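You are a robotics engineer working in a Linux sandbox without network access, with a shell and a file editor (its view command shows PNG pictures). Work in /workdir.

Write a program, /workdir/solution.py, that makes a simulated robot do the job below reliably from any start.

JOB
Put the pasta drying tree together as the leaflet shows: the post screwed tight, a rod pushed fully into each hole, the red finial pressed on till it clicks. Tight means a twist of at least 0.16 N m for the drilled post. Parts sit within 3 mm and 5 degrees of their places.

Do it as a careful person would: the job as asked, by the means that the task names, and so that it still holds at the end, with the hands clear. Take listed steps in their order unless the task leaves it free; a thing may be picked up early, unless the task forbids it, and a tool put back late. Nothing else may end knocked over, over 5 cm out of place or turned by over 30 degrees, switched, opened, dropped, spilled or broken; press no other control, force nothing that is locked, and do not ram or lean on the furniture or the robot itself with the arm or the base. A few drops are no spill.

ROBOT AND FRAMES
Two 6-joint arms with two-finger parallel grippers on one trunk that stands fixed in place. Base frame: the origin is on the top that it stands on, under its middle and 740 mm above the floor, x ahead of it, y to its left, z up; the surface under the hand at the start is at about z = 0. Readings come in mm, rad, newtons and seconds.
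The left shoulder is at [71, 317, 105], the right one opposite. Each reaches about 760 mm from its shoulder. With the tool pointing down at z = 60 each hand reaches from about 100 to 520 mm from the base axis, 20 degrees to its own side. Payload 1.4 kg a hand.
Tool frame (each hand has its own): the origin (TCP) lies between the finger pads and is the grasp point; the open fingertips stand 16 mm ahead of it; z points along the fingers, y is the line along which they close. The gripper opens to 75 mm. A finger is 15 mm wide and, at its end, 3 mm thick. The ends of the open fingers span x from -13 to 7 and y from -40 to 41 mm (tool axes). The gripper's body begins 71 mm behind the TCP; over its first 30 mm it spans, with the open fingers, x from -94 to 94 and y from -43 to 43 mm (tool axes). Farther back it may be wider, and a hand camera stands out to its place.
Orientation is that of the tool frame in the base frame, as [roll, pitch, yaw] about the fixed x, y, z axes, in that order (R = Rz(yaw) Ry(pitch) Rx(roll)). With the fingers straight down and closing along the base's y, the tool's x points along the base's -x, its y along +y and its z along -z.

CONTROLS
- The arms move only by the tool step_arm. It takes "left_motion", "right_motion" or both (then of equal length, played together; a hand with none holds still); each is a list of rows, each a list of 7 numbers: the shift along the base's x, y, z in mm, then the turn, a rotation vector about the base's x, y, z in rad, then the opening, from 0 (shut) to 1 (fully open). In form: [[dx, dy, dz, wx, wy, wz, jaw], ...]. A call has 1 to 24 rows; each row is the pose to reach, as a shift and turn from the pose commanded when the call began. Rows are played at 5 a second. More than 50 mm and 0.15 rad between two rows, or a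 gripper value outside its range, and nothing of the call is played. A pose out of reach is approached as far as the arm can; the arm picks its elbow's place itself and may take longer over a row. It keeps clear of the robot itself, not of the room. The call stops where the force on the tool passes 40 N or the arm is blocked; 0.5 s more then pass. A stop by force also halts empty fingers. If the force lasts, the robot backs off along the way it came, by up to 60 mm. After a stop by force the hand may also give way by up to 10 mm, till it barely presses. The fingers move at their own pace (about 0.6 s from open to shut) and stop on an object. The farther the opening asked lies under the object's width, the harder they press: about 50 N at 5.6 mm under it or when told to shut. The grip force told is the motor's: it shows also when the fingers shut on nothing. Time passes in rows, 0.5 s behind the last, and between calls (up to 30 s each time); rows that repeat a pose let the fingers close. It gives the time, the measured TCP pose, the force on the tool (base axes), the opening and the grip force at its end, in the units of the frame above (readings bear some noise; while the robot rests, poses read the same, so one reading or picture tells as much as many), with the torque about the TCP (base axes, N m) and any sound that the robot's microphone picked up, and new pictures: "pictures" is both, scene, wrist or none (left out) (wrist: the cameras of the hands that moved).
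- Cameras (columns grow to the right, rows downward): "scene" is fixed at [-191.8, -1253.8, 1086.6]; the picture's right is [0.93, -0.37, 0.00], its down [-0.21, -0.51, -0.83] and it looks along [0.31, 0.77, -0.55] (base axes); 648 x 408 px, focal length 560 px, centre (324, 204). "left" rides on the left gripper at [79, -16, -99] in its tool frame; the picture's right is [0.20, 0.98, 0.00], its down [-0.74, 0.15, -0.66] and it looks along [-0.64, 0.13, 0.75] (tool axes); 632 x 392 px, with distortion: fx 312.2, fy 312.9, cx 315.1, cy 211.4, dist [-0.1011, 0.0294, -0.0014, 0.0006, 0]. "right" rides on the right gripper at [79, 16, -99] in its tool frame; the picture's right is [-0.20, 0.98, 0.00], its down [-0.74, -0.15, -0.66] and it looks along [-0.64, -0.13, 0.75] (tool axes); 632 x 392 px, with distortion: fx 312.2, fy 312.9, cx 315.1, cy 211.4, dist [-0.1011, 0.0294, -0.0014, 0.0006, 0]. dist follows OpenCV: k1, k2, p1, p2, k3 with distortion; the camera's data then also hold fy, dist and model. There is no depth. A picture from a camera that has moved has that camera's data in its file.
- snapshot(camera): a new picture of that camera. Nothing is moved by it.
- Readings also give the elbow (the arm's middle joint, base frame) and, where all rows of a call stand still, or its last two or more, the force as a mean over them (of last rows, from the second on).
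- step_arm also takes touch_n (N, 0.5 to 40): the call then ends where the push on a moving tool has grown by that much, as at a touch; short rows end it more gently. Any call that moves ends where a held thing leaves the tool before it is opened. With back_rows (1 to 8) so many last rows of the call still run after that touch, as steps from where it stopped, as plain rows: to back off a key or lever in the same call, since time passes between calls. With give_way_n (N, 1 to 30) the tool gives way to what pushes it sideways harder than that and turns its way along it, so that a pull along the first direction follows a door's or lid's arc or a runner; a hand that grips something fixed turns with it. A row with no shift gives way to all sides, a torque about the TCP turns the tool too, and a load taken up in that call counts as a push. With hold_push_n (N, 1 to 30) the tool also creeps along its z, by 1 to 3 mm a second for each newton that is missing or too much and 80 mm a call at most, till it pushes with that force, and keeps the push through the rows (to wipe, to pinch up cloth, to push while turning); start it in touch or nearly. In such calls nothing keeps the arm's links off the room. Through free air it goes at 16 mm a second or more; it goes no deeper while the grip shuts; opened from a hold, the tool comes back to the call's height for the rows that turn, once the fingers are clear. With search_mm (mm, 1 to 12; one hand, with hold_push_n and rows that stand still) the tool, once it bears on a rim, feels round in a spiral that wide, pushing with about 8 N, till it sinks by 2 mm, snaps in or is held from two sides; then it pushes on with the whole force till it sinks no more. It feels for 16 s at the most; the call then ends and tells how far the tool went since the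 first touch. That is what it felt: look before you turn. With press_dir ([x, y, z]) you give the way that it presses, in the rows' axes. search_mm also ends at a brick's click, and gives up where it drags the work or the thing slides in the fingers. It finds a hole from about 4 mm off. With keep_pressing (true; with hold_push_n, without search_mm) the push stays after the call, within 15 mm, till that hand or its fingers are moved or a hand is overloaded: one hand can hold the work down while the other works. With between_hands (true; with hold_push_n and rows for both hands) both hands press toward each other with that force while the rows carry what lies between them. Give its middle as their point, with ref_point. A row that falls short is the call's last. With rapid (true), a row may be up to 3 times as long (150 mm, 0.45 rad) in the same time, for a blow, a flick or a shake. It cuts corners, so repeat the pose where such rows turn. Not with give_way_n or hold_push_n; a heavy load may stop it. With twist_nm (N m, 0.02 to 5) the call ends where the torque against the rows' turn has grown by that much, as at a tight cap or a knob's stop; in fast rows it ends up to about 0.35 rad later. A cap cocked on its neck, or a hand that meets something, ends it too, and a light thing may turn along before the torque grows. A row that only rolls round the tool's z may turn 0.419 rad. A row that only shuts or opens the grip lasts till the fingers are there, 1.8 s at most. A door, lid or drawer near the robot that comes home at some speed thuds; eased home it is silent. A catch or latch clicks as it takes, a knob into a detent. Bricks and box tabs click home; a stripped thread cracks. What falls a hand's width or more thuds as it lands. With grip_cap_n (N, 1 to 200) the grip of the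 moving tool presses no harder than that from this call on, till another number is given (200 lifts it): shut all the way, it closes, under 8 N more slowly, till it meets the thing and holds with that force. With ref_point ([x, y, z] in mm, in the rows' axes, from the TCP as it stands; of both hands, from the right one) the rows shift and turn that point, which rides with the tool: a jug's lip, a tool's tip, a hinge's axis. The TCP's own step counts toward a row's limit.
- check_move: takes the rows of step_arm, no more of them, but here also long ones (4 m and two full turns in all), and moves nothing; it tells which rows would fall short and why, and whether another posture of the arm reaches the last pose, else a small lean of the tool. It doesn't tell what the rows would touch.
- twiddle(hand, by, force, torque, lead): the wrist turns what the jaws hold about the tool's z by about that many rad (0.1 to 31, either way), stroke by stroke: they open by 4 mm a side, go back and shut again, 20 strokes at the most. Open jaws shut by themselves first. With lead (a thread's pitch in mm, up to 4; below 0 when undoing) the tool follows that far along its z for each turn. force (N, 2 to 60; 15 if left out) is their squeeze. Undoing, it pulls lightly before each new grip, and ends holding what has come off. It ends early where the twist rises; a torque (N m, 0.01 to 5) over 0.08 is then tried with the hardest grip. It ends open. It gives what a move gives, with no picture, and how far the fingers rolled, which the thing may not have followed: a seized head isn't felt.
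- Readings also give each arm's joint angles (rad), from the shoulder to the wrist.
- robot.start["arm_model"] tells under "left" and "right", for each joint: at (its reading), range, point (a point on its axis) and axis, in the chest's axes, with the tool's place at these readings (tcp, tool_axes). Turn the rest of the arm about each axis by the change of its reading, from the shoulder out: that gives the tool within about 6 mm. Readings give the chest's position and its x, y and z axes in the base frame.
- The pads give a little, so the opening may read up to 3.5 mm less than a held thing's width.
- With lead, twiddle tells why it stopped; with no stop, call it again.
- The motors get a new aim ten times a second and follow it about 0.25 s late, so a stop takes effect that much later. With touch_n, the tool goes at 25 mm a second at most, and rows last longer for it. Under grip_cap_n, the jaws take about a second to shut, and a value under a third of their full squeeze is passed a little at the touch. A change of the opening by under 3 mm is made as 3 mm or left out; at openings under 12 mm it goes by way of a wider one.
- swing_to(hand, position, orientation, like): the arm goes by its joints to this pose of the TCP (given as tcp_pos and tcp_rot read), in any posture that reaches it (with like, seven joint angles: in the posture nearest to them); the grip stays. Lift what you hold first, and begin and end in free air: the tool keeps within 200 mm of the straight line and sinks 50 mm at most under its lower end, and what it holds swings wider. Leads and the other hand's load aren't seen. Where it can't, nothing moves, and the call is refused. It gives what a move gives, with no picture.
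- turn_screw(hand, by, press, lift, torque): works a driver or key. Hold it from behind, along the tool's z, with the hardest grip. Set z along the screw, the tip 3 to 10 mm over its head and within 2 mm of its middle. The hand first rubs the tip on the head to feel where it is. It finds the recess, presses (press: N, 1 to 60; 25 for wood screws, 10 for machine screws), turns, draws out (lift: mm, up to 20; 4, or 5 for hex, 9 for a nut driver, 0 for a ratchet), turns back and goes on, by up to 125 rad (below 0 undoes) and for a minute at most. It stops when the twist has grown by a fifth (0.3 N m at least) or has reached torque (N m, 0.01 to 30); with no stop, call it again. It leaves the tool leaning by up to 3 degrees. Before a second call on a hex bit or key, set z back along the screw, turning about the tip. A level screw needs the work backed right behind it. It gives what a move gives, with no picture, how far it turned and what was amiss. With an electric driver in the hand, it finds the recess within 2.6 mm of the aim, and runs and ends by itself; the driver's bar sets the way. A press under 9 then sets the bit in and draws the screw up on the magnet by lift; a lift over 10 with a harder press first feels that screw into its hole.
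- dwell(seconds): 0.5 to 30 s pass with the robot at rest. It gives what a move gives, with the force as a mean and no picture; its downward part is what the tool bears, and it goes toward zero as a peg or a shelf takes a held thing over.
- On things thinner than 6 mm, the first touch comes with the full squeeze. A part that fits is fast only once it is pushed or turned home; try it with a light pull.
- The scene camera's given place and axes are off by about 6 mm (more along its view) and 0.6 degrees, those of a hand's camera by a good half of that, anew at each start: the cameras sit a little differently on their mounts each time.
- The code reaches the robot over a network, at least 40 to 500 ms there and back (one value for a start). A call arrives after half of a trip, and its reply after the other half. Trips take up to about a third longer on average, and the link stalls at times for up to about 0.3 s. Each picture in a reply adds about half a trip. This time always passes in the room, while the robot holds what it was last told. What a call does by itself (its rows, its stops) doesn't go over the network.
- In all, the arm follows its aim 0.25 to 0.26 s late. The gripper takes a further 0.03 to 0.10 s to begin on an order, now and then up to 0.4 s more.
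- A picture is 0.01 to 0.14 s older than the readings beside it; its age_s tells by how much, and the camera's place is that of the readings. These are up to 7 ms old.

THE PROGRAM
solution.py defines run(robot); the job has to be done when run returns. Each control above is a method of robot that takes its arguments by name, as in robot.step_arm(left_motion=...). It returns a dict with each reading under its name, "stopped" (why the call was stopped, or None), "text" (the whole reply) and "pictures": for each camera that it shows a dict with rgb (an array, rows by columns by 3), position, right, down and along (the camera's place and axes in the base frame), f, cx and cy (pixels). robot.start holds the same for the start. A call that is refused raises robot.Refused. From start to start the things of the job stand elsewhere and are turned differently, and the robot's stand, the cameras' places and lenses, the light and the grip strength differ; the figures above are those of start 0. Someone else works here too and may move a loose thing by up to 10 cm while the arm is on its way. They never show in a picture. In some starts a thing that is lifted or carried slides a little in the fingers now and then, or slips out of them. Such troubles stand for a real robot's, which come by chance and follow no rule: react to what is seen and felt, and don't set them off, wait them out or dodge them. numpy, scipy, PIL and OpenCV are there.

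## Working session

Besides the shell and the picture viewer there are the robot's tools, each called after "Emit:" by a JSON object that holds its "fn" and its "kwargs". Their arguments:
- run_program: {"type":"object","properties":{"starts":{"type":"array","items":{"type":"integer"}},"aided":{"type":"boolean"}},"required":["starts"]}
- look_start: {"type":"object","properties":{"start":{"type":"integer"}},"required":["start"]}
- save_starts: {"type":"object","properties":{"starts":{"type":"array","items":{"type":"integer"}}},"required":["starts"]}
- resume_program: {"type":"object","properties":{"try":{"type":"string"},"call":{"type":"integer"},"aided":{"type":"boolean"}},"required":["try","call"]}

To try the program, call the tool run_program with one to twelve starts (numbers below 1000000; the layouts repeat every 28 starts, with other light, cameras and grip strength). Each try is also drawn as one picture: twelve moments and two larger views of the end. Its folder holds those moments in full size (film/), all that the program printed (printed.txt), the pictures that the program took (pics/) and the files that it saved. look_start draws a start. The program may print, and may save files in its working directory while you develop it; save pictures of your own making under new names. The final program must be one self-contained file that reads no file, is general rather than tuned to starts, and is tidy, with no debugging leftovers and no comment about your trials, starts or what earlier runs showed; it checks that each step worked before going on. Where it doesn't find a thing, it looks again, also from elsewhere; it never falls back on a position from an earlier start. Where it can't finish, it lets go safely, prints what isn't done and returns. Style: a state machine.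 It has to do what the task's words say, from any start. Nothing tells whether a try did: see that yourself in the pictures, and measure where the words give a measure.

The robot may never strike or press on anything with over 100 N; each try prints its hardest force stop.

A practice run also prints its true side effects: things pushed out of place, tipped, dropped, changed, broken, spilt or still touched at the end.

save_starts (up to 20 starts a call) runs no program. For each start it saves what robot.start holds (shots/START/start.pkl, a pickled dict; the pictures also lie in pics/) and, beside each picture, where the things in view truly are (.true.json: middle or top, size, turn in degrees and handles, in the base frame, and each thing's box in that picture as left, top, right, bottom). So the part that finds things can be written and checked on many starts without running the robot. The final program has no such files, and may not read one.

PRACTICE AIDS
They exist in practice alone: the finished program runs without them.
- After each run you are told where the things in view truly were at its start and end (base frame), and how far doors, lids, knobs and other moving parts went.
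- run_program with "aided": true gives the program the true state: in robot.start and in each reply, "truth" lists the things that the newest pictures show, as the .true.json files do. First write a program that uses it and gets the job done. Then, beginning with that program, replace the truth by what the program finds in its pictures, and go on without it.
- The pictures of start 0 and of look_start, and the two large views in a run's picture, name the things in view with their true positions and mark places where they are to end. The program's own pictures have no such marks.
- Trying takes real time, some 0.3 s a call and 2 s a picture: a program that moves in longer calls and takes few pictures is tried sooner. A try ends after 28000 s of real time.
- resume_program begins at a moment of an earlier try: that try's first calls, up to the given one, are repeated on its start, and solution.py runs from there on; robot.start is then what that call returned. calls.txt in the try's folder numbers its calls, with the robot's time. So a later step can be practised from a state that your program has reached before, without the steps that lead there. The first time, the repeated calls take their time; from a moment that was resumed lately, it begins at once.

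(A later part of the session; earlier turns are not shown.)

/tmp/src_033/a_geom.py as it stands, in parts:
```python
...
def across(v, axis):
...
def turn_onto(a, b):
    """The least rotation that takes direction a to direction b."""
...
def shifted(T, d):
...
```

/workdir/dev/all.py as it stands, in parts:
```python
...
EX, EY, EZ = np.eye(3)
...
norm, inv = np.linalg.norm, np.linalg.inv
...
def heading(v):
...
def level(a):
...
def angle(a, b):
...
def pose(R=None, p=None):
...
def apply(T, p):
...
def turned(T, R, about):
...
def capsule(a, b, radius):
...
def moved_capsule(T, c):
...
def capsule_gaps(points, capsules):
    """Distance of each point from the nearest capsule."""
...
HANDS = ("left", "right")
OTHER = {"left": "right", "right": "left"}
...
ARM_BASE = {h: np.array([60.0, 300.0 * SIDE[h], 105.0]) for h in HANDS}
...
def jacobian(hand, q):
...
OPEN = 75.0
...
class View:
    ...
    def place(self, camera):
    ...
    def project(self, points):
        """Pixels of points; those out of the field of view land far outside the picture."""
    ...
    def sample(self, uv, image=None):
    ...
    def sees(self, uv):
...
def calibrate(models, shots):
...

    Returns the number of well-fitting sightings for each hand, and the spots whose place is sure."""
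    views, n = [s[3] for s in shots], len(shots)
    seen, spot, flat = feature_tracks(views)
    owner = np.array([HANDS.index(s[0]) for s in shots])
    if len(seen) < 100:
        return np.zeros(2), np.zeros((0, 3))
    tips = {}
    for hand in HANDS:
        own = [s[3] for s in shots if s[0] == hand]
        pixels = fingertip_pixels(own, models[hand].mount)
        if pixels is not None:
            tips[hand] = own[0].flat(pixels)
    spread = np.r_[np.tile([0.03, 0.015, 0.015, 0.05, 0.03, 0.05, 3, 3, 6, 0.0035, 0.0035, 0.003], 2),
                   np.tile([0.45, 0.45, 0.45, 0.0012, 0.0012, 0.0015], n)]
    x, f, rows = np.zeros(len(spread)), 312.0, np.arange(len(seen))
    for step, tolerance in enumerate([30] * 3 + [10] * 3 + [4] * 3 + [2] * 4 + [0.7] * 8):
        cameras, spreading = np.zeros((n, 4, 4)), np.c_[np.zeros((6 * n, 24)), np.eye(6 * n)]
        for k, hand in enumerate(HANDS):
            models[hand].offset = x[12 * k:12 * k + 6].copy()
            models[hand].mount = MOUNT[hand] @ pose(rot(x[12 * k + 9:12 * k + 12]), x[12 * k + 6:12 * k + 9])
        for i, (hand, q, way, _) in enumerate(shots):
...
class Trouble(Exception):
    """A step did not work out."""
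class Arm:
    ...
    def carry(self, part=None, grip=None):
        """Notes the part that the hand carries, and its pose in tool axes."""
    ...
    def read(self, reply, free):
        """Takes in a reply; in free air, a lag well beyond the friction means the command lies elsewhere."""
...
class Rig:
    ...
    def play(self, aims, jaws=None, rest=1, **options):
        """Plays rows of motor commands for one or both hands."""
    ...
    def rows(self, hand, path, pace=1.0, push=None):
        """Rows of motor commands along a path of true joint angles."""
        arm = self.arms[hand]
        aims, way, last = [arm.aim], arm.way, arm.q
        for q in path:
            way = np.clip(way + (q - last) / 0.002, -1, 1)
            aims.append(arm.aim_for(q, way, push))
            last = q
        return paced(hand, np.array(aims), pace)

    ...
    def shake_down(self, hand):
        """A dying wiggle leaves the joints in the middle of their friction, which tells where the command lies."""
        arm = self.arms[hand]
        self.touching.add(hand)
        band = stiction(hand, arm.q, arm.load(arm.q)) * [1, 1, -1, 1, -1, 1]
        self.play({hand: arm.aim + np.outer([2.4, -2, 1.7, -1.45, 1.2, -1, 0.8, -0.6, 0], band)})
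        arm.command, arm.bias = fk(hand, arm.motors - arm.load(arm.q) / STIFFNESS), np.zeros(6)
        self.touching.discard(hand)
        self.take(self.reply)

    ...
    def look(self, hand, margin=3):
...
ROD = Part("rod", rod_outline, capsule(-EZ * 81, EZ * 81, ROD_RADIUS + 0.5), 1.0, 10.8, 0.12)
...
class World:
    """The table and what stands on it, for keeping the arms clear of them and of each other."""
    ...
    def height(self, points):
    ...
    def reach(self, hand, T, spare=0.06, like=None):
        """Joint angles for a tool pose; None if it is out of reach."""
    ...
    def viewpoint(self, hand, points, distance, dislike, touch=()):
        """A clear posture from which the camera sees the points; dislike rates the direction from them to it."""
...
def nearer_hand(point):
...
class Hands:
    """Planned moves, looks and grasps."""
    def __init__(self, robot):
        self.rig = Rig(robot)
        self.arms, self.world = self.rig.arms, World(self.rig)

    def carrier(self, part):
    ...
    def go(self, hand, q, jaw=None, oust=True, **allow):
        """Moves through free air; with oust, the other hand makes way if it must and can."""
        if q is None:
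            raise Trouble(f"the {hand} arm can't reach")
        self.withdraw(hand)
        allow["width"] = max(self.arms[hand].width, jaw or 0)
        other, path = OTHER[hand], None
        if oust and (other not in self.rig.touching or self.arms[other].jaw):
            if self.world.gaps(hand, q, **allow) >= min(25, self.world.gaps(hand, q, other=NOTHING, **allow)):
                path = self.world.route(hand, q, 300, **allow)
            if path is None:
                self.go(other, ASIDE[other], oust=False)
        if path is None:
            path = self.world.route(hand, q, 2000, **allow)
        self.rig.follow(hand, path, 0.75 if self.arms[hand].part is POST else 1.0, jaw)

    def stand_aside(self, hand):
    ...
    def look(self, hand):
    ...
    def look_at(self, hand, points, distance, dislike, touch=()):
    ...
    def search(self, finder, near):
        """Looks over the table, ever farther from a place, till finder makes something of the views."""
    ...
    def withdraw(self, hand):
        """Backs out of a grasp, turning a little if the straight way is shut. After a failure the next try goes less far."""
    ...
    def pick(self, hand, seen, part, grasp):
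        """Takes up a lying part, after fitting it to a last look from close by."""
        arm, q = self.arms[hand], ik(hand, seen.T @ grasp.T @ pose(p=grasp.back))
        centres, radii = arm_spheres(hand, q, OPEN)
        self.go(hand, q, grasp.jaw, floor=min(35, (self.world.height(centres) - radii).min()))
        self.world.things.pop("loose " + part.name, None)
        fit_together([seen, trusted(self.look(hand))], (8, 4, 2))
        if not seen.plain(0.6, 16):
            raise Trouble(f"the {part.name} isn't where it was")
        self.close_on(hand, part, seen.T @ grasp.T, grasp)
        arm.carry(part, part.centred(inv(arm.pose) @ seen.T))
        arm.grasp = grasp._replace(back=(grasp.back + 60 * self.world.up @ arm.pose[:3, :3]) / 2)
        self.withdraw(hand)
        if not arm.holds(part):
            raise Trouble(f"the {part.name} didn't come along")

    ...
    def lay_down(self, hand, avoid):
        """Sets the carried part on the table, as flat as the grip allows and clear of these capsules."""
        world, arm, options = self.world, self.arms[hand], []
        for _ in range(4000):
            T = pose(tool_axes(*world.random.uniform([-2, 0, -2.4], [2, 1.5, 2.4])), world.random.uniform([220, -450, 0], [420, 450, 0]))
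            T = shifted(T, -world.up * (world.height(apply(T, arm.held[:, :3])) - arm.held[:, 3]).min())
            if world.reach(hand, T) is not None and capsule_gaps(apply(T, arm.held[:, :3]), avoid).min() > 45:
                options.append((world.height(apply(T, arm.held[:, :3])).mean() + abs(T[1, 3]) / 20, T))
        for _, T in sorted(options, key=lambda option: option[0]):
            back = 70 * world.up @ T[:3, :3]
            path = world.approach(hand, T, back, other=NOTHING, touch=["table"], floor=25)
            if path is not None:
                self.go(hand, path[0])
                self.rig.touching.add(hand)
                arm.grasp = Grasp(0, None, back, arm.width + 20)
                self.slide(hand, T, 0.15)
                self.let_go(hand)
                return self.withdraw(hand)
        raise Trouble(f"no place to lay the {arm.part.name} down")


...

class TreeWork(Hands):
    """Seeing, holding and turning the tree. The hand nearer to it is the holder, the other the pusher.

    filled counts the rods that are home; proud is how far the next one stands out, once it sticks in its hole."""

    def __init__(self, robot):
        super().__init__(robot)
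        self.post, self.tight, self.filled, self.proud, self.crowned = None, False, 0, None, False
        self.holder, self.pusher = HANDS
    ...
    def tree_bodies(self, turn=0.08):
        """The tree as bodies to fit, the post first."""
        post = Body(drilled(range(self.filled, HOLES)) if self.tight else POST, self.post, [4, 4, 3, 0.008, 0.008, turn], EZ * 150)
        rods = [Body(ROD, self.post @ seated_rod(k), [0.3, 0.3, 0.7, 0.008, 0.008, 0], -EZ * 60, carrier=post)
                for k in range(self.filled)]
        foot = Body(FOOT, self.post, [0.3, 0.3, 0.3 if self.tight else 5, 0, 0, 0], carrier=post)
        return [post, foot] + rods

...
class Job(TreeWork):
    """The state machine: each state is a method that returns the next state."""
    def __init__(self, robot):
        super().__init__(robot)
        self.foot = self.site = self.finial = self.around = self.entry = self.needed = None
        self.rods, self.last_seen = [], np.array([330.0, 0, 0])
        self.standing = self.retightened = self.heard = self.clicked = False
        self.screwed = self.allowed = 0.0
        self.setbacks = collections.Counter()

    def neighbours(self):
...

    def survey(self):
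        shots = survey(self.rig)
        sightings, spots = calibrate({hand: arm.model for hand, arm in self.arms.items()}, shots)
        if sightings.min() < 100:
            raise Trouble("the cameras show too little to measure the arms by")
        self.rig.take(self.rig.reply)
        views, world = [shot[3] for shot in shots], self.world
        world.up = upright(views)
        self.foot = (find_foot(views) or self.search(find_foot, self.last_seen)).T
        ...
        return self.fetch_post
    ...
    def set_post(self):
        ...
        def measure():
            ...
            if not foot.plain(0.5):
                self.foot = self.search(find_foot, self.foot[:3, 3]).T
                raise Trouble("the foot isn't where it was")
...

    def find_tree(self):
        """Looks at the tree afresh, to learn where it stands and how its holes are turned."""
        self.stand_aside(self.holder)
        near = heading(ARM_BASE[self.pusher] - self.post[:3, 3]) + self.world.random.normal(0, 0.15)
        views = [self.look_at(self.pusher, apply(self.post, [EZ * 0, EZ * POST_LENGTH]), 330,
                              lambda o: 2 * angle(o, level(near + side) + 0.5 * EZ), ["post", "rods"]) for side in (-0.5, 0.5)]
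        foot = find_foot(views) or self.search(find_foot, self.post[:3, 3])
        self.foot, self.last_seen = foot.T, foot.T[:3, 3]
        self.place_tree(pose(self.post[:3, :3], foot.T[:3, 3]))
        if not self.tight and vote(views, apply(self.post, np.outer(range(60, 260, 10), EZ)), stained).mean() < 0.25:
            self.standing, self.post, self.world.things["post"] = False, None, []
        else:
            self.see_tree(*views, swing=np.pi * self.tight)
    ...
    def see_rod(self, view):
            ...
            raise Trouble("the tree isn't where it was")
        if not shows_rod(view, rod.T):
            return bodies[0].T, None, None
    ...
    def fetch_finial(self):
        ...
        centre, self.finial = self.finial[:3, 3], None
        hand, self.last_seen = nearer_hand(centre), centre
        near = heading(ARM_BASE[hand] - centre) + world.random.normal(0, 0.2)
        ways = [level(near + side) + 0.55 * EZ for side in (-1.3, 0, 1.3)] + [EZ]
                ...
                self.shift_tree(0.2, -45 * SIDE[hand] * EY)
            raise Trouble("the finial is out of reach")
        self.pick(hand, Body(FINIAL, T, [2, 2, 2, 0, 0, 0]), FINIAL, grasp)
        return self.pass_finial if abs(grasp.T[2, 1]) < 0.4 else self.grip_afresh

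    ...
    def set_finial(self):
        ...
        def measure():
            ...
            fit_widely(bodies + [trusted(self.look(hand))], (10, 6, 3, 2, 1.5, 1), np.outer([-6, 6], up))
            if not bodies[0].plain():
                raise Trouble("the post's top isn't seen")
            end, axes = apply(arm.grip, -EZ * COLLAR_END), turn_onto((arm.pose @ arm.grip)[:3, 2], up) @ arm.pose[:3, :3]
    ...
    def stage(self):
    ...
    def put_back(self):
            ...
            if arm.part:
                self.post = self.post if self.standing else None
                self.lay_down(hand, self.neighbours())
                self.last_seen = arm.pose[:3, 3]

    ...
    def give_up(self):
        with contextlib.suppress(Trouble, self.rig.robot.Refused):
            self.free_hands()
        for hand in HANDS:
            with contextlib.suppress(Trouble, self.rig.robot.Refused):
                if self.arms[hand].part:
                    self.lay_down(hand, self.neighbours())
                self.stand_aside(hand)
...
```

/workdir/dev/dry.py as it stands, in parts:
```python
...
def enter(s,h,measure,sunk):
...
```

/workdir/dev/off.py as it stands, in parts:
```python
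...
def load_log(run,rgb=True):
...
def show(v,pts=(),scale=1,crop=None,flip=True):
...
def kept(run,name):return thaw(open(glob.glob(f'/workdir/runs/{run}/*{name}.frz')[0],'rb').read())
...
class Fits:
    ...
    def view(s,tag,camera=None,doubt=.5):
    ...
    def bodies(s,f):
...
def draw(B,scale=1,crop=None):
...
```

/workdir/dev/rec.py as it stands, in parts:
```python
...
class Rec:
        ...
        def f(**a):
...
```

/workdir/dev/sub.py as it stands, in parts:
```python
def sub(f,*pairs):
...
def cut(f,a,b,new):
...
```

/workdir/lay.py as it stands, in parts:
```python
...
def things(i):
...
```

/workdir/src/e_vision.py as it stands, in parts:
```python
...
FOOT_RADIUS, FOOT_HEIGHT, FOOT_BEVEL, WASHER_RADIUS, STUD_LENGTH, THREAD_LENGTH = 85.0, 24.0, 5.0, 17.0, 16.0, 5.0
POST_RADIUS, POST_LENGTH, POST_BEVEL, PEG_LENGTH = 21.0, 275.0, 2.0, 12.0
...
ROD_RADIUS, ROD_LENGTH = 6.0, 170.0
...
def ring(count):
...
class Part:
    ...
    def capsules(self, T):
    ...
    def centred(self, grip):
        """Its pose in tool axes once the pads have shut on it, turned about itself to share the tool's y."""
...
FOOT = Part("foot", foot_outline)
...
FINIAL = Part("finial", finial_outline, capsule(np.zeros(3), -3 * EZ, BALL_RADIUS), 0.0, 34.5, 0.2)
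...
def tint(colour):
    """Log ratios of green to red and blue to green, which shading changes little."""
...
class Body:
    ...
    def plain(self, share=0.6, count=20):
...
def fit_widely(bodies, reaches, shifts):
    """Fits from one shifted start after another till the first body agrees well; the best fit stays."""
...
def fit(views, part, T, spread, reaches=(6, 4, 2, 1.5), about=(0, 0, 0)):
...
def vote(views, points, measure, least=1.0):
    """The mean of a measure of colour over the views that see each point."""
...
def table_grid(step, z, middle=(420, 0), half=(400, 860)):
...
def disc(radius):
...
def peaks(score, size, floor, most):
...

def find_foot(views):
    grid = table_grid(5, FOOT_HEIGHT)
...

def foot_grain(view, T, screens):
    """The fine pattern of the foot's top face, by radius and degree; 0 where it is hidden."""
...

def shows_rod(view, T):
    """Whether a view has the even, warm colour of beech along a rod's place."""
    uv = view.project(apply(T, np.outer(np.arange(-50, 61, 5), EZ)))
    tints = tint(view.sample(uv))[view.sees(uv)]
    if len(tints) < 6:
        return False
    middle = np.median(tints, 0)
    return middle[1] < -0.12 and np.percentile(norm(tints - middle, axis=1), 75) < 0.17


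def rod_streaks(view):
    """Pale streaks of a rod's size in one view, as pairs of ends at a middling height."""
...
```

View /tmp/a.png

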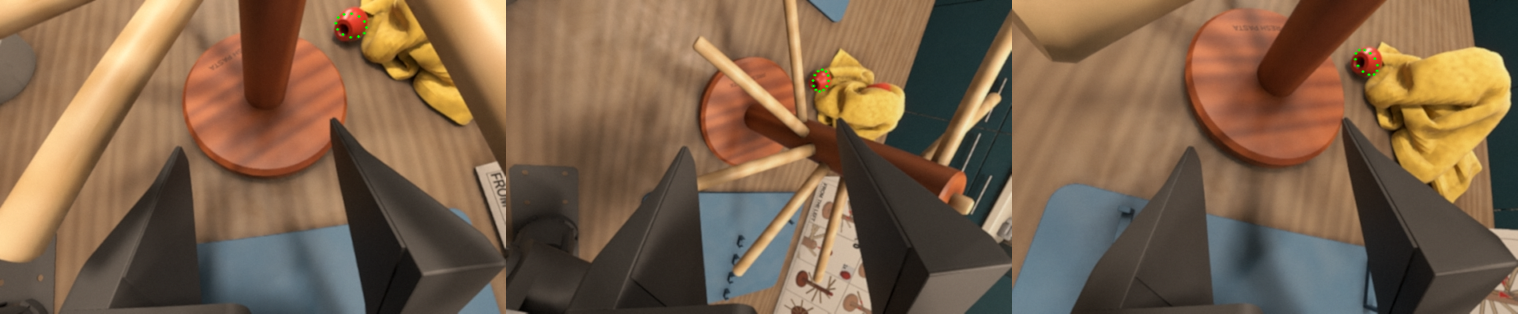

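```bash
cd /workdir && cat > /tmp/e.py <<'E'
exec(open('dev/sub.py').read())
cut('e','def find_foot(views):','def foot_grain','''def find_foot(views, near=None):
    """The foot, anywhere on the table or within a hand's breadth or two of a place."""
    grid = table_grid(5, FOOT_HEIGHT)
    wood = vote(views, grid, stained, min(2, len(views)))
    score = 2 * cv2.filter2D(wood, -1, disc(17)) - 1.3 * cv2.filter2D(wood, -1, disc(24))
    if near is not None:
        score *= norm(grid - near, axis=-1) < 160
    places = [grid[i] for i in peaks(score, 21, 0.25, 4)] + ([] if near is None else [near])
    fits = [fit(views, FOOT, pose(p=place), [20, 20, 6, 0.015, 0.015, 0], (16, 10, 5, 3, 2)) for place in places]
    return max((f for f in fits if f.plain(0.45, 26) and vote(views, apply(f.T, 55 * ring(16)), stained).mean() > 0.3),
               key=lambda f: f.count * f.share, default=None)


''')
cut('e','def shows_rod(view, T):','def rod_streaks','''def shows_rod(view, T):
    """Whether a view has the even, warm colour of beech along a rod's place."""
    uv = view.project(apply(T, np.outer(np.arange(-50, 61, 5), EZ)))
    tints = tint(view.sample(uv))[view.sees(uv)]
    if len(tints) < 6:
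        return False
    middle = np.median(tints, 0)
    return middle[1] < -0.08 and np.percentile(norm(tints - middle, axis=1), 75) < 0.17


''')
sub('i','if not shows_rod(view, rod.T):','if not (rod.plain(0.75) or shows_rod(view, rod.T)):',
'self.foot = self.search(find_foot, self.foot[:3, 3]).T','self.refind_foot(views, self.foot[:3, 3])',
'''    def survey(self):''','''    def refind_foot(self, views, near):
        self.foot = (find_foot(views, near) or self.search(lambda more: find_foot(more, near), near)).T

    def survey(self):''',
'''if not bodies[0].plain():
                raise Trouble("the post's top''','''if not bodies[0].plain(0.6, 12):
                raise Trouble("the post's top''',
'''        hand, self.last_seen = nearer_hand(centre), centre
''','''        hand, self.last_seen = min(HANDS, key=lambda h: norm(centre - ARM_BASE[h]) + 250 * self.reaches[h]), centre
        self.reaches[hand] += 1
        self.stand_aside(OTHER[hand])
''',
'''            raise Trouble("the finial is out of reach")
''','''            raise Trouble("the finial is out of reach")
        self.reaches.clear()
''',
'self.setbacks = collections.Counter()','self.setbacks, self.reaches = collections.Counter(), collections.Counter()',
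'''                self.post = self.post if self.standing else None
                self.lay_down(hand, self.neighbours())
''','''                self.post = self.post if self.standing else None
                self.lay_down(hand, self.neighbours() + ([wide_berth(self.post, 75)] if self.standing else []))
''',
'''        for hand in HANDS:
            with contextlib.suppress(Trouble, self.rig.robot.Refused):
                if self.arms[hand].part:
                    self.lay_down(hand, self.neighbours())
                self.stand_aside(hand)
''','''        with contextlib.suppress(Trouble, self.rig.robot.Refused):
            self.put_back()
        for hand in HANDS:
            with contextlib.suppress(Trouble, self.rig.robot.Refused):
                self.stand_aside(hand)
''')
cut('i','    def find_tree(self):','        if not self.tight and vote','''    def find_tree(self):
        """Looks at the tree afresh, to learn where it stands and how it is turned. Till then the arms keep well off it."""
        for hand in HANDS:
            self.stand_aside(hand)
        hand = self.holder if self.arms[self.pusher].part is FINIAL else self.pusher
        self.world.things["rods"] = [wide_berth(self.post)]
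        near = heading(ARM_BASE[hand] - self.post[:3, 3]) + self.world.random.normal(0, 0.15)
        views = [self.look_at(hand, apply(self.post, [EZ * 0, EZ * POST_LENGTH]), 330,
                              lambda o: 2 * angle(o, level(near + side) + 0.5 * EZ), ["post", "rods"]) for side in (-0.5, 0.5)]
        self.refind_foot(views, self.post[:3, 3])
        self.post, self.last_seen = pose(self.post[:3, :3], self.foot[:3, 3]), self.foot[:3, 3]
''')
sub('i','self.standing, self.post, self.world.things["post"] = False, None, []','self.standing, self.post, self.world.things = False, None, {}')
sub('h','[0.3, 0.3, 0.7, 0.008, 0.008, 0]','[0.3, 0.3, 0.7, 0.018, 0.018, 0]',
'''class TreeWork(Hands):''','''def wide_berth(post, spare=0):
    """A capsule round the tree, however it is turned."""
    return moved_capsule(post, capsule(EZ * 140, EZ * 230, ROD_LENGTH + spare))


class TreeWork(Hands):''')
sub('c','[2.4, -2, 1.7, -1.45, 1.2, -1, 0.8, -0.6, 0], band)})','[2.4, -2, 1.7, -1.45, 1.2, -1, 0.8, -0.6, 0], band)}, rapid=True)')
sub('g','''        self.arms, self.world = self.rig.arms, World(self.rig)
''','''        self.arms, self.world, self.vacated = self.rig.arms, World(self.rig), []
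''',
'''        arm.carry(part, part.centred(inv(arm.pose) @ seen.T))
        arm.grasp = grasp._replace''','''        arm.carry(part, part.centred(inv(arm.pose) @ seen.T))
        self.vacated += part.capsules(seen.T)
        arm.grasp = grasp._replace''',
'as flat as the grip allows and clear of these capsules.','as flat as the grip allows, clear of these capsules and best where a part has lain.',
'world.random.uniform([220, -450, 0], [420, 450, 0])','world.random.uniform([200, -500, 0], [470, 500, 0])',
'''            if world.reach(hand, T) is not None and capsule_gaps(apply(T, arm.held[:, :3]), avoid).min() > 45:
                options.append((world.height(apply(T, arm.held[:, :3])).mean() + abs(T[1, 3]) / 20, T))
''','''            spots = apply(T, arm.held[:, :3])
            if world.reach(hand, T) is not None and capsule_gaps(spots, avoid).min() > 45:
                options.append(((world.height(spots) + capsule_gaps(spots, self.vacated) / 4).mean(), T))
''')
E
python3 /tmp/e.py; grep -n "ROD_LENGTH.*=\|FOOT_RADIUS.*=" src/e_vision.py | head -3; cat dry; cat dev/dry*.py | head -80
```

```text
7:FOOT_RADIUS, FOOT_HEIGHT, FOOT_BEVEL, WASHER_RADIUS, STUD_LENGTH, THREAD_LENGTH = 85.0, 24.0, 5.0, 17.0, 16.0, 5.0
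10:ROD_RADIUS, ROD_LENGTH = 6.0, 170.0
#!/bin/bash
cd /workdir; export OMP_NUM_THREADS=1; echo "$@" | tr ' ' '\n' | timeout 570 xargs -P2 -n1 python3 dev/dry.py 2>&1 | uniq -c | sed 's/^ *//' | cut -c1-220
__name__='x';exec(open('/workdir/dev/mock.py').read())
import lay,traceback
class Dry(Mock):
    def __init__(s,start):s.start=s.last=start;s.i=s.n=0;s.cmd={};s.t=0;s.part=None
    def step_arm(s,**a):
        r=Mock.step_arm(s,**a);s.t+=0.9+0.2*max(len(v) for v in a.values());r['stopped']=None;r['text']='click'
        for h in HANDS:
            if r[h+'_grip_width']==0:r[h+'_grip_width']=W.get(h,0)
        return r
W={}
def fit_together(bodies,reaches):
    for b in bodies:b.share,b.count=1,100
_co=Hands.close_on
def co(s,h,part,*a):W[h]=part.width;_co(s,h,part,*a)
Hands.close_on=co
def look(s,h,margin=3):
    s.robot.t+=.5;v=copy.copy(V0);v.place(s.arms[h].pose@s.arms[h].model.mount);return v
Rig.look=look;Rig.jiggle=Rig.lean=Rig.press=lambda *a:None
_aim=Arm.aim_for;Arm.aim_for=lambda s,q,way,push=None:q-s.model.error(q,way,s.load(q))+STICTION*way
def enter(s,h,measure,sunk):
    told=mouth,out,end=measure();s.rig.creep(h,shifted(mouth,4*out),out,end);s.slide(h,shifted(mouth,-(sunk[0]+2)*out));s.rig.touching.add(h);a=s.arms[h];a.grasp=Grasp(0,None,25*out@a.pose[:3,:3],a.width+25);return told
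Hands.enter=enter
def push_rod(s):
    a=s.arms[s.pusher];s.slide(s.pusher,shifted(a.pose,-s.entry[1]*(28 if s.proud is None else s.proud)));again=s.proud is None and s.filled==i%9;s.proud=6*again;s.needed=17;a.grasp=lengthwise(0,LONG_TAIL);a.carry();A.append(int(s.allowed))
    s.let_go(s.pusher);s.withdraw(s.pusher);s.let_go(s.holder);return s.check_rod
Job.push_rod=push_rod
Job.see_rod=lambda s,v:(s.post,s.post@seated_rod(s.filled),s.proud);Job.see_finial=lambda s,h:(s.post@CROWN,0)
grain_turn=lambda a,b:(1.0*(J.screwed>1400*DEG),1);foot_grain=lambda *a:0
find_foot=lambda v:Body(FOOT,pose(p=J.post[:3,3]),1);find_ball=lambda v:Body(BALL,FIN,1);with_collar=lambda v,c:Body(BALL,FIN,1)
with_holes=lambda v,T,*a:(1,T);vote=lambda *a:np.ones(3);rod_contrast=lambda v,p,w:(np.zeros(p.shape[:-1]),0)
Job.best_rods=lambda s,v:[pose(frame_along(EX),[330,-SIDE[s.holder]*200,24])]
def setback(s,why):
    print('   !',st.__name__,s.filled,why,[(f.name,f.lineno) for f in traceback.extract_tb(getattr(why,'__traceback__',None))][1:]) if why!='the rod stands out' else 0;s.setbacks[s.stage()]+=3
Job.setback=setback
for i in map(int,sys.argv[1:]):
    T=lay.things(i%28);g=lambda n:[t for t in T if n in t['name'] and 'board' not in t['name']];V0=View(lay.S[i%28]['pictures']['left'],np.eye(4))
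    J=Job(Dry(lay.S[i%28]));J.rig.play({h:J.rig.rows(h,[HOME]) for h in HANDS});t0=time.time();A=[]
    J.foot=pose(p=np.r_[g('foot')[0]['centre'][:2],24]);p=g('post')[0];z=level((p['yaw']+90)*DEG);J.post=pose(frame_along(z)@rot(EZ*i),p['centre']-143.5*z)
    J.rods=[pose(frame_along(level(t['yaw']*DEG)),t['centre']) for t in g('rod')]
    f=(g('finial') or [dict(centre=[480,300,26],yaw=0,tilt=0)])[0];FIN=pose(rot(EZ*(f['yaw']*DEG+i//28))@rot(EY*DEG*[f.get('tilt',0),101,180][i//28]),f['centre']);J.finial=FIN;print(FIN) if os.environ.get('V') else 0
    st=J.fetch_post;C=collections.Counter()
    try:
        for n in range(200):
            C[st.__name__]+=1;st=J.step(st)
            if i>=28 and st==J.fetch_rod:J.filled=9;J.place_tree(J.post@pose(rot(-EZ*8*HOLE_STEP)));J.rods=[];st=J.retighten
            if st is None:break
    except Exception:traceback.print_exc()
    print(i,'done' if C['finish'] else 'FAIL',A,'pass',C['pass_finial']-1,'back',C['grip_afresh'],'find',C['find_tree'],'sim',int(J.rig.robot.t),'cpu',int(time.time()-t0),flush=True)
```

```bash
cd /workdir && sed -i 's/find_foot=lambda v:Body/find_foot=lambda v,n=0:Body/' dev/dry.py && cat > dev/t49.py <<'E'
exec(open('/workdir/dev/off.py').read())
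for run in ['038_start2','038_start44','038_start45','033_start12','033_start16','033_start19']:
    X=Fits(run);out=[]
    for f in X.F:
        vs=[v for p in f['pre'] for v in p[4]]
        if f['who']=='see_tree' and len(vs)==2 and len(f['pre'])==3 and f['pre'][0][2][5]<1e-3:
            V=[X.view(*v) for v in vs];near=f['pre'][0][1][:3,3]
            a=find_foot(V,near+[30,20,0]);out.append('%d:%s'%(f['n'],a and '%.0f/%.2f/%d/%.2f'%(norm(a.T[:3,3]-near),a.share,a.count,vote(V, apply(a.T, 55 * ring(16)), stained).mean())))
    print(run,*out)
X=Fits('038_start2');V=[X.view(t) for t in sorted(X.VW) if 858<t][:2];J=kept('038_start2','_858_find_tree');a=find_foot(V,J.post[:3,3]);print(a and (a.T[:3,3],a.share,a.count),J.post[:3,3])
cv2.imwrite('/tmp/a.png',np.hstack([show(v,[apply(J.post,85*ring(30))],1,flip=False) for v in V]))
E
python3 dev/t49.py
```

```text
038_start2 204:2/0.66/94/0.83 393:1/0.67/88/1.00 594:2/0.70/118/0.96 724:1/0.76/129/1.00 802:1/0.60/80/0.91 846:1/0.74/113/0.97 856:4/0.55/89/0.64
038_start44 213:1/0.77/128/1.00 247:3/0.73/119/0.99 596:0/0.76/121/1.00 746:1/0.69/111/0.94 811:2/0.59/89/0.94 858:0/0.64/86/0.69 869:3/0.71/117/0.79 879:4/0.66/97/0.86 894:1/0.61/97/0.78 911:0/0.58/101/0.88 925:1/0.66/117/0.93 948:1/0.65/99/0.84
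038_start45 237:5/0.67/115/0.70 435:3/0.60/89/0.69 615:0/0.64/103/0.76 703:2/0.66/107/0.69 826:5/0.64/112/0.75 848:3/0.51/70/0.54 901:1/0.63/102/0.45 917:3/0.67/114/0.63
033_start12 193:3/0.77/133/0.98 229:1/0.73/127/0.98 429:2/0.69/100/0.80 512:3/0.75/131/0.90 594:3/0.68/108/0.89 898:0/0.72/120/0.90 980:3/0.77/134/0.98
033_start16 205:2/0.64/86/1.00 609:0/0.68/88/0.88 845:1/0.77/119/0.84 867:1/0.72/118/0.96 883:1/0.60/97/0.89 899:1/0.68/112/0.85
033_start19 263:2/0.64/107/0.92 472:2/0.71/118/0.76 672:2/0.73/119/0.97 897:1/0.72/118/0.81
None [ 560. -703.   22.]
```

View /tmp/a.png

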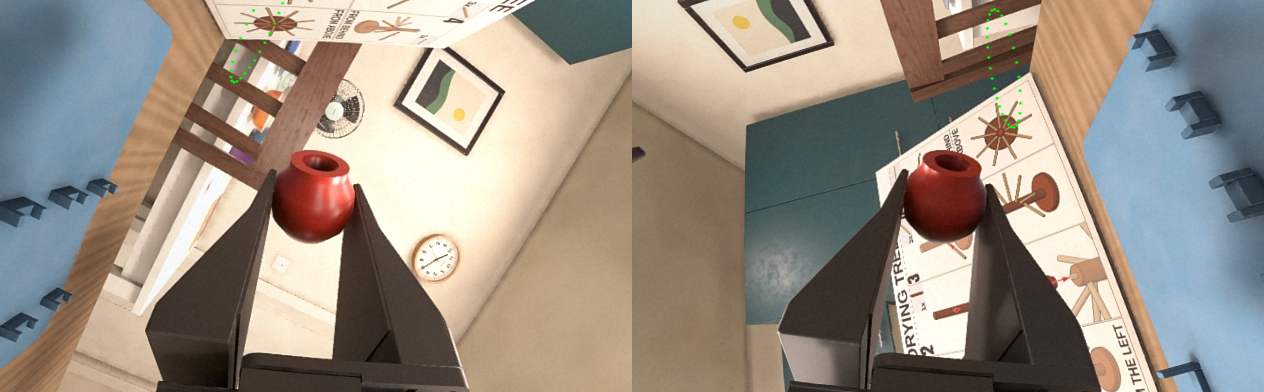

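```bash
cd /workdir && ./dry 2 16 3 36 0 7; cat > dev/t50.py <<'E'
exec(open('/workdir/dev/off.py').read())
import re
for d in sorted(glob.glob('/workdir/runs/0[23]*')):
    run=os.path.basename(d)
    if not os.path.exists(d+'/log.pkl'):continue
    L=load_log(run,False);ev=[]
    for i,(n,a,r) in enumerate(L):
        t=r.get('text','')
        for w in ('thud','left the','slip','lost'):
            if w in t:ev.append('%d:%s'%(i,w))
    if ev:print(run,len(L),*ev[:12])
E
python3 dev/t50.py
```

```text
1 The tree is put together.
1 16 done [28, 28, 28, 28, 28, 28, 27, 27, 27, 28] pass 2 back 0 find 2 sim 1212 cpu 45
1 The tree is put together.
1 2 done [28, 28, 28, 28, 28, 28, 27, 27, 27, 28] pass 2 back 0 find 2 sim 1249 cpu 48
1 The tree is put together.
1 36 done [] pass 0 back 0 find 2 sim 432 cpu 11
1 The tree is put together.
1 3 done [28, 28, 27, 26, 26, 26, 26, 26, 26, 28] pass 1 back 0 find 3 sim 1245 cpu 43
1 The tree is put together.
1 0 done [28, 28, 28, 28, 27, 27, 27, 27, 27, 28] pass 2 back 0 find 3 sim 1260 cpu 46
1 The tree is put together.
1 7 done [28, 28, 28, 28, 28, 28, 28, 28, 28, 28] pass 2 back 0 find 2 sim 1227 cpu 47
033_start16 917 819:thud
038_start2 917 916:thud
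```

```bash
cd /workdir && python3 - <<'E'
s=open('dev/dry.py').read()
s=s.replace("s.setbacks[s.stage()]+=3\nJob.setback=setback\n","""s.setbacks[s.stage()]+=1 if 'injected' in str(why) else 3
Job.setback=setback
TR=os.environ.get('TR');N=collections.Counter()
if TR:
    def enter2(s,h,*a):
        k=s.arms[h].part.name,s.filled;N[k]+=1
        if N[k]<5 and k[1] in(0,7,9):raise Trouble('injected')
        return enter(s,h,*a)
    Hands.enter=enter2;_ld=Hands.lay_down
    def ld(s,h,av):
        p=s.arms[h].part.name;_ld(s,h,av);print('laid',p,h,s.arms[h].pose[:3,3].round(),'foot',s.foot[:3,3].round(),'vac',capsule_gaps(s.arms[h].pose[None,:3,3]*[1,1,0]+[0,0,20],s.vacated).round())
    Hands.lay_down=ld;_rf=Job.refind_foot
    def rf(s,V,near):
        if s.carrier(FINIAL) or s.carrier(ROD):print('  views',[(int(norm(v.eye-near-EZ*140)),int(100*v.sees(v.project(near+np.outer(range(0,280,20),EZ))).mean())) for v in V])
        _rf(s,V,near)
    Job.refind_foot=rf
""").replace("if why!='the rod stands out' else 0","if str(why) not in('the rod stands out','injected') else 0")
open('dev/dry.py','w').write(s)
E
TR=1 ./dry 2 3 | awk '/views/{printf "%s", substr($0,9); next}{print}'
```

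```text
1 Traceback (most recent call last):
1   File "/workdir/dev/dry.py", line 58, in <module>
1     C[st.__name__]+=1;st=J.step(st)
1                          ~~~~~~^^^^
1   File "/workdir/dev/all.py", line 2633, in step
1     state = state()
1   File "/workdir/dev/all.py", line 2669, in recover
1     self.rig.shake_down(hand)
1     ~~~~~~~~~~~~~~~~~~~^^^^^^
1   File "/workdir/dev/all.py", line 719, in shake_down
1     self.play({hand: arm.aim + np.outer([2.4, -2, 1.7, -1.45, 1.2, -1, 0.8, -0.6, 0], band)}, rapid=True)
1     ~~~~~~~~~^^^^^^^^^^^^^^^^^^^^^^^^^^^^^^^^^^^^^^^^^^^^^^^^^^^^^^^^^^^^^^^^^^^^^^^^^^^^^^^^^^^^^^^^^^^^
1   File "/workdir/dev/all.py", line 651, in play
1     reply = self.robot.step_arm(**motions, **options)
1   File "/workdir/dev/dry.py", line 6, in step_arm
1     r=Mock.step_arm(s,**a);s.t+=0.9+0.2*max(len(v) for v in a.values());r['stopped']=None;r['text']='click'
1                                         ~~~^^^^^^^^^^^^^^^^^^^^^^^^^^^^
1   File "/workdir/dev/dry.py", line 6, in <genexpr>
1     r=Mock.step_arm(s,**a);s.t+=0.9+0.2*max(len(v) for v in a.values());r['stopped']=None;r['text']='click'
1                                             ~~~^^^
1 TypeError: object of type 'bool' has no len()
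1 2 FAIL [] pass -1 back 0 find 0 sim 26 cpu 0
1 Traceback (most recent call last):
1   File "/workdir/dev/dry.py", line 58, in <module>
1     C[st.__name__]+=1;st=J.step(st)
1                          ~~~~~~^^^^
1   File "/workdir/dev/all.py", line 2633, in step
1     state = state()
1   File "/workdir/dev/all.py", line 2669, in recover
1     self.rig.shake_down(hand)
1     ~~~~~~~~~~~~~~~~~~~^^^^^^
1   File "/workdir/dev/all.py", line 719, in shake_down
1     self.play({hand: arm.aim + np.outer([2.4, -2, 1.7, -1.45, 1.2, -1, 0.8, -0.6, 0], band)}, rapid=True)
1     ~~~~~~~~~^^^^^^^^^^^^^^^^^^^^^^^^^^^^^^^^^^^^^^^^^^^^^^^^^^^^^^^^^^^^^^^^^^^^^^^^^^^^^^^^^^^^^^^^^^^^
1   File "/workdir/dev/all.py", line 651, in play
1     reply = self.robot.step_arm(**motions, **options)
1   File "/workdir/dev/dry.py", line 6, in step_arm
1     r=Mock.step_arm(s,**a);s.t+=0.9+0.2*max(len(v) for v in a.values());r['stopped']=None;r['text']='click'
1                                         ~~~^^^^^^^^^^^^^^^^^^^^^^^^^^^^
1   File "/workdir/dev/dry.py", line 6, in <genexpr>
1     r=Mock.step_arm(s,**a);s.t+=0.9+0.2*max(len(v) for v in a.values());r['stopped']=None;r['text']='click'
1                                             ~~~^^^
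1 TypeError: object of type 'bool' has no len()
1 3 FAIL [] pass -1 back 0 find 0 sim 25 cpu 0
```

```bash
cd /workdir && cat > /tmp/e.py <<'E'
exec(open('dev/sub.py').read())
sub('c','''        self.play({hand: arm.aim + np.outer([2.4, -2, 1.7, -1.45, 1.2, -1, 0.8, -0.6, 0], band)}, rapid=True)''',
'''        band /= max(1, *norm((jacobian(hand, arm.q) @ band).reshape(2, 3), axis=1) / [10.5, 0.032])
        self.play({hand: arm.aim + np.outer([2.4, -2, 1.7, -1.45, 1.2, -1, 0.8, -0.6, 0], band)})''')
E
python3 /tmp/e.py; TR=1 ./dry 2 3 | awk '/views/{printf "%s", substr($0,9); next}{print}' | head -40
```

```text
1 laid post left [221. -44.  70.] foot [363. 230.  24.] vac [2.]
2    ! fetch_post 0 a part is nowhere to be seen [('fetch_post', 2155), ('search', 1661)]
1 Not done: the post isn't screwed tight; 9 rods aren't in; the finial isn't pressed on.
1 3 FAIL [] pass -1 back 0 find 0 sim 418 cpu 7
1 laid post right [ 393. -263.   75.] foot [280. -91.  24.] vac [-2.]
2    ! fetch_post 0 a part is nowhere to be seen [('fetch_post', 2155), ('search', 1661)]
1 Not done: the post isn't screwed tight; 9 rods aren't in; the finial isn't pressed on.
1 2 FAIL [] pass -1 back 0 find 0 sim 315 cpu 7
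```

```bash
cd /workdir && grep -n "^def turned" -A4 src/a_geom.py; grep -n "^def turn_onto" -A4 src/a_geom.py; cat > /tmp/e.py <<'E'
exec(open('dev/sub.py').read())
sub('g','''            T = shifted(T, -world.up * (world.height(apply(T, arm.held''','''            axis = (T @ arm.grip)[:3, 2]
            T = turned(T, turn_onto(axis, across(axis, world.up)), T[:3, 3])
            T = shifted(T, -world.up * (world.height(apply(T, arm.held''',
'Sets the carried part on the table, as flat as the grip allows, clear of','Lays the carried part flat on the table, clear of')
E
python3 /tmp/e.py; sed -i 's/^with_holes=lambda/find_lying_post=lambda v:Body(POST,P0,1)\nwith_holes=lambda/; s/^    st=J.fetch_post;/    P0=J.post;st=J.fetch_post;/' dev/dry.py; TR=1 ./dry 2 3 | awk '/views/{printf "%s", substr($0,9); next}{print}' | head -40
```

```text
75:def turned(T, R, about):
76-    return pose(R, about - R @ about) @ T
77-
78-
79-def backed(T, distance):
53:def turn_onto(a, b):
54-    """The least rotation that takes direction a to direction b."""
55-    return rot(unit(np.cross(a, b)) * angle(a, b))
56-
57-
1 laid post left [343.  -6.  65.] foot [363. 230.  24.] vac [4.]
s [(410, 100), (433, 100)]s [(472, 100), (408, 100)]s [(439, 100), (456, 100)]1    ! recover 0 no place to lay the rod down [('recover', 2674), ('put_back', 2661), ('ld', 44), ('lay_down', 1860)]
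s [(416, 100), (435, 100)]s [(443, 100), (431, 100)]s [(453, 100), (416, 100)]s [(403, 100), (447, 100)]1    ! recover 7 no place to lay the rod down [('recover', 2674), ('put_back', 2661), ('ld', 44), ('lay_down', 1860)]
s [(413, 100), (416, 100)]1    ! find_tree 9 the left arm can't reach [('find_tree', 2269), ('look_at', 1639), ('go', 1612)]
1 laid finial right [ 304. -231.   94.] foot [363. 170.  24.] vac [-2.]
1    ! find_tree 9 the left arm can't reach [('find_tree', 2269), ('look_at', 1639), ('go', 1612)]
1 laid finial right [288. -94.  90.] foot [363. 170.  24.] vac [-2.]
1 Not done: the finial isn't pressed on.
1 3 FAIL [28, 28, 28, 26, 26, 26, 26, 26, 26, 28] pass 3 back 0 find 14 sim 1878 cpu 66
1 laid post right [ 364. -278.   70.] foot [280. -91.  24.] vac [-6.]
s [(408, 100), (435, 100)]s [(405, 100), (445, 100)]s [(424, 100), (450, 100)]1    ! recover 0 no place to lay the rod down [('recover', 2674), ('put_back', 2661), ('ld', 44), ('lay_down', 1860)]
s [(419, 100), (419, 100)]s [(425, 100), (414, 100)]s [(429, 100), (424, 100)]s [(457, 100), (472, 100)]1    ! recover 7 no place to lay the rod down [('recover', 2674), ('put_back', 2661), ('ld', 44), ('lay_down', 1860)]
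s [(441, 100), (451, 100)]1    ! find_tree 9 the right arm can't reach [('find_tree', 2269), ('look_at', 1639), ('go', 1612)]
1 laid finial left [306. 359.  96.] foot [ 324. -100.   24.] vac [-0.]
1    ! find_tree 9 the right arm can't reach [('find_tree', 2269), ('look_at', 1639), ('go', 1612)]
1 laid finial left [366. 354.  91.] foot [ 324. -100.   24.] vac [0.]
1 Not done: the finial isn't pressed on.
1 2 FAIL [28, 28, 28, 28, 28, 28, 28, 28, 27, 28] pass 5 back 0 find 13 sim 1831 cpu 73
```

```bash
cd /workdir && cat > /tmp/e.py <<'E'
exec(open('dev/sub.py').read())
sub('g','''            axis = (T @ arm.grip)[:3, 2]
            T = turned(T, turn_onto(axis, across(axis, world.up)), T[:3, 3])
''','',
'Lays the carried part flat on the table, clear of','Sets the carried part on the table, as flat as the grip allows, clear of',
'''        self.withdraw(hand)
        self.go(hand, self.world.viewpoint(hand, points, distance, dislike, touch), None if self.arms[hand].part else OPEN, False)
        return self.look(hand)
''','''        arm = self.arms[hand]
        self.withdraw(hand)
        self.go(hand, self.world.viewpoint(hand, points, distance, dislike, touch), None if arm.part else OPEN, False)
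        view = self.look(hand)
        view.screens += arm.part.capsules(arm.pose @ arm.grip) if arm.part else []
        return view
''')
sub('i','''        hand = self.holder if self.arms[self.pusher].part is FINIAL else self.pusher
''','',
'near = heading(ARM_BASE[hand] - self.post[:3, 3]) + self.world','near = heading(ARM_BASE[self.pusher] - self.post[:3, 3]) + self.world',
'views = [self.look_at(hand, apply(self.post, [EZ * 0','views = [self.look_at(self.pusher, apply(self.post, [EZ * 0')
E
python3 /tmp/e.py; TR=1 ./dry 2 3 | awk '/views/{next}{print}' | head -40; ./dry 29 32 34 41 48 50 55 49| grep -v "put together"
```

```text
1 laid post left [221. -44.  70.] foot [363. 230.  24.] vac [2.]
1 laid rod right [ 428. -112.  138.] foot [360. 168.  24.] vac [69.]
1 laid rod right [ 377. -226.  123.] foot [363. 170.  24.] vac [-2.]
1 laid finial right [ 266. -230.   88.] foot [363. 170.  24.] vac [-2.]
1 The tree is put together.
1 3 done [28, 28, 28, 26, 26, 26, 26, 26, 26, 28] pass 6 back 0 find 15 sim 2086 cpu 77
1 laid post right [ 393. -263.   75.] foot [280. -91.  24.] vac [-2.]
1 laid rod left [445. 168. 161.] foot [ 320. -105.   24.] vac [421.]
1 laid rod left [343. 331. 124.] foot [ 325. -100.   24.] vac [22.]
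1 laid finial left [306. 159.  90.] foot [ 323. -100.   24.] vac [-2.]
1 The tree is put together.
1 2 done [28, 28, 28, 28, 28, 28, 28, 28, 27, 28] pass 8 back 0 find 14 sim 2065 cpu 78
1 32 done [] pass 0 back 0 find 2 sim 443 cpu 11
3    ! grip_afresh 9 the grip is of no use []
1 Not done: the finial isn't pressed on.
1 29 FAIL [] pass 2 back 3 find 2 sim 540 cpu 22
1 34 done [] pass 0 back 0 find 2 sim 445 cpu 12
1 41 done [] pass 0 back 0 find 2 sim 459 cpu 12
1 48 done [] pass 0 back 0 find 2 sim 435 cpu 12
1 50 done [] pass 0 back 0 find 2 sim 429 cpu 11
1 55 done [] pass 0 back 0 find 2 sim 427 cpu 12
3    ! grip_afresh 9 the grip is of no use []
1 Not done: the finial isn't pressed on.
1 49 FAIL [] pass 2 back 3 find 2 sim 563 cpu 23
```

```bash
cd /workdir && sed -n '/> retighten/,$p' runs/038_start45/out.txt | tr -d "',"| sed 's/  */ /g' | grep -v "^ off\|^ press [0-9.]* \[" | cut -c1-170 | head -48; cd dev; python3 - <<'E'
import lay
print([(i,[ (int(t['centre'][0]),int(t['centre'][1]),t.get('tilt')) for t in lay.things(i) if 'finial' in t['name']]) for i in range(28)])
E
```

```text
> retighten 820 t1654 r2800
> find_tree 826 t1669 r2813
 finial [690.3 411.5 10.3] tilt 102.51 [(nial [693.0 400.0 18.0] 18.0 101)]
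 TROUBLE 838 the left hand missed the finial [(fetch_finial 2505) (pick 1722) (g 2756) (close_on 1666)]
> fetch_finial 838 t1695 r2837
> recover 843 t1705 r2845
> find_tree 848 t1715 r2858
 finial [711.6 404.7 11.3] tilt 63.74 [(nial [715.0 393.0 17.0] 162.0 68)]
> fetch_finial 869 t1760 r2899
> pass_finial 879 t1779 r2924
> pass_finial 889 t1799 r2952
> pass_finial 889 t1799 r2952
 TROUBLE 894 the posts top isnt seen [(set_finial 2549) (enter 1804) (measure 2542)]
> set_finial 894 t1809 r2967
> recover 896 t1814 r2974
> find_tree 901 t1824 r2990
> pass_finial 901 t1824 r2990
 finial 0 [15.1 0.3 13.6] 1.01 ([282.0 146.0 168.0] -23.0 0) ([279.0 144.0 337.0] -56.0 3)
 TROUBLE 909 the posts top isnt seen [(set_finial 2549) (enter 1808) (offset 1799) (measure 2542)]
> set_finial 909 t1840 r3011
> recover 912 t1847 r3020
> find_tree 917 t1856 r3034
> pass_finial 917 t1856 r3034
 finial 0 [14.9 0.3 13.8] 0.94 ([282.0 146.0 168.0] -23.0 0) ([277.0 146.0 336.0] -44.0 4)
 finial 0 [14.9 0.3 13.8] 0.14 ([282.0 146.0 168.0] -23.0 0) ([282.0 146.0 332.0] -44.0 4)
 finial 0 [14.9 0.3 13.8] 0.77 ([282.0 146.0 168.0] -23.0 0) ([282.0 146.0 320.0] -44.0 5)
> set_finial 930 t1878 r3067
 press 22.18 left [ 6. 3. 17.]
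 gap [-0.1 0.1 0.9] [(post [282.0 146.0 168.0] -23.0 0) (nial [282.0 147.0 318.0] -44.0 0)]
 gap [ 0. 0. -0.1] [(post [282.0 146.0 168.0] -23.0 0) (nial [282.0 146.0 317.0] -44.0 0)]
> press_finial 946 t1903 r3104
> finish 948 t1913 r3110Traceback (most recent call last):
  File "<stdin>", line 1, in <module>
  File "/workdir/lay.py", line 2, in <module>
    S=[pickle.load(open(f'shots/{i}/start.pkl','rb')) for i in range(28)]
                   ~~~~^^^^^^^^^^^^^^^^^^^^^^^^^^^^^
FileNotFoundError: [Errno 2] No such file or directory: 'shots/0/start.pkl'
```

```bash
cd /workdir && python3 - <<'E'
import lay
print([(i,int(t['centre'][0]),int(t['centre'][1]),t.get('tilt')) for i in range(28) for t in lay.things(i) if 'finial' in t['name']])
E
cat > dev/t51.py <<'E'
exec(open('/workdir/dev/off.py').read())
ims=[]
for run in ['038_start2','038_start44','038_start45','033_start12','033_start19']:
    X=Fits(run);out=[]
    for f in X.F:
        if f['who']=='measure' and f['filled']==9 and f['pre'][0][0]=='post':
            r=[]
            for sp in (0.008,0.018):
                B=X.bodies(f)
                for b in B[2:-1]:b.spread=np.array([.3,.3,.7,sp,sp,1e-5])
                fit_widely(B,(10,6,3,2,1.5,1),np.outer([-6,6],EZ));r.append((B[0].share,B[0].count,apply(B[0].T,EZ*280)))
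            out.append('%d: %.2f/%d %.2f/%d d%.1f|'%(f['n'],*r[0][:2],*r[1][:2],norm(r[0][2]-r[1][2])))
            if (run[-2:],f['n']) in (('t2',850),('44',852)):ims+=draw(B,1.2)
    print(run,*out)
cv2.imwrite('/tmp/a.png',np.hstack(ims))
E
python3 dev/t51.py; sed -n 88,92p src/e_vision.py
```

```text
[(0, 514, 600, 0), (1, 577, 451, 0), (2, 513, 196, 0), (3, 578, 444, 180), (4, 402, 395, 0), (5, 506, 452, 0), (6, 462, 325, 0), (7, 174, 81, 0), (9, 524, 403, 0), (10, 429, 696, 0), (11, 288, 327, 0), (12, 285, 665, 0), (13, 517, 270, 0), (14, 202, 682, 0), (15, 592, 435, 0), (17, 693, 400, 101), (18, 380, 686, 0), (19, 371, 691, 64), (20, 547, 144, 0), (21, 610, 410, 0), (22, 519, 287, 0), (23, 284, 363, 0), (24, 600, 427, 0), (25, 557, 469, 0), (26, 539, 405, 0), (27, 470, 157, 0)]
038_start2 840: 1.00/18 1.00/18 d0.1| 850: 0.35/7 0.88/15 d10.7|
038_start44 852: 1.00/18 1.00/18 d0.2| 862: 1.00/17 1.00/17 d0.4| 873: 1.00/17 1.00/17 d0.2| 883: 1.00/18 1.00/18 d0.5|
038_start45 894: 0.95/19 0.95/19 d0.4| 906: 0.95/20 0.95/20 d0.1| 909: 0.90/19 0.95/20 d0.2| 922: 1.00/20 1.00/20 d0.3| 925: 0.95/21 0.95/21 d0.1| 927: 0.95/21 0.95/20 d1.2|
033_start12 1018: 1.00/20 1.00/20 d0.0| 1022: 1.00/21 1.00/21 d0.0| 1024: 0.95/20 1.00/21 d0.0| 1026: 0.96/24 1.00/25 d0.2|
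033_start19 936: 1.00/21 1.00/21 d0.0| 940: 1.00/23 1.00/23 d0.0| 942: 1.00/24 1.00/24 d0.2|
def post_outline(eye, holes):
    return np.vstack([side_outline(eye, POST_RADIUS, 5, POST_LENGTH - 5, 40), rim_outline(eye, POST_RADIUS - 0.4, 0.4, -1, 24),
                      bevel_outline(eye, POST_RADIUS, POST_LENGTH, POST_BEVEL, 24)] + [hole_outline(eye, k) for k in holes])
```

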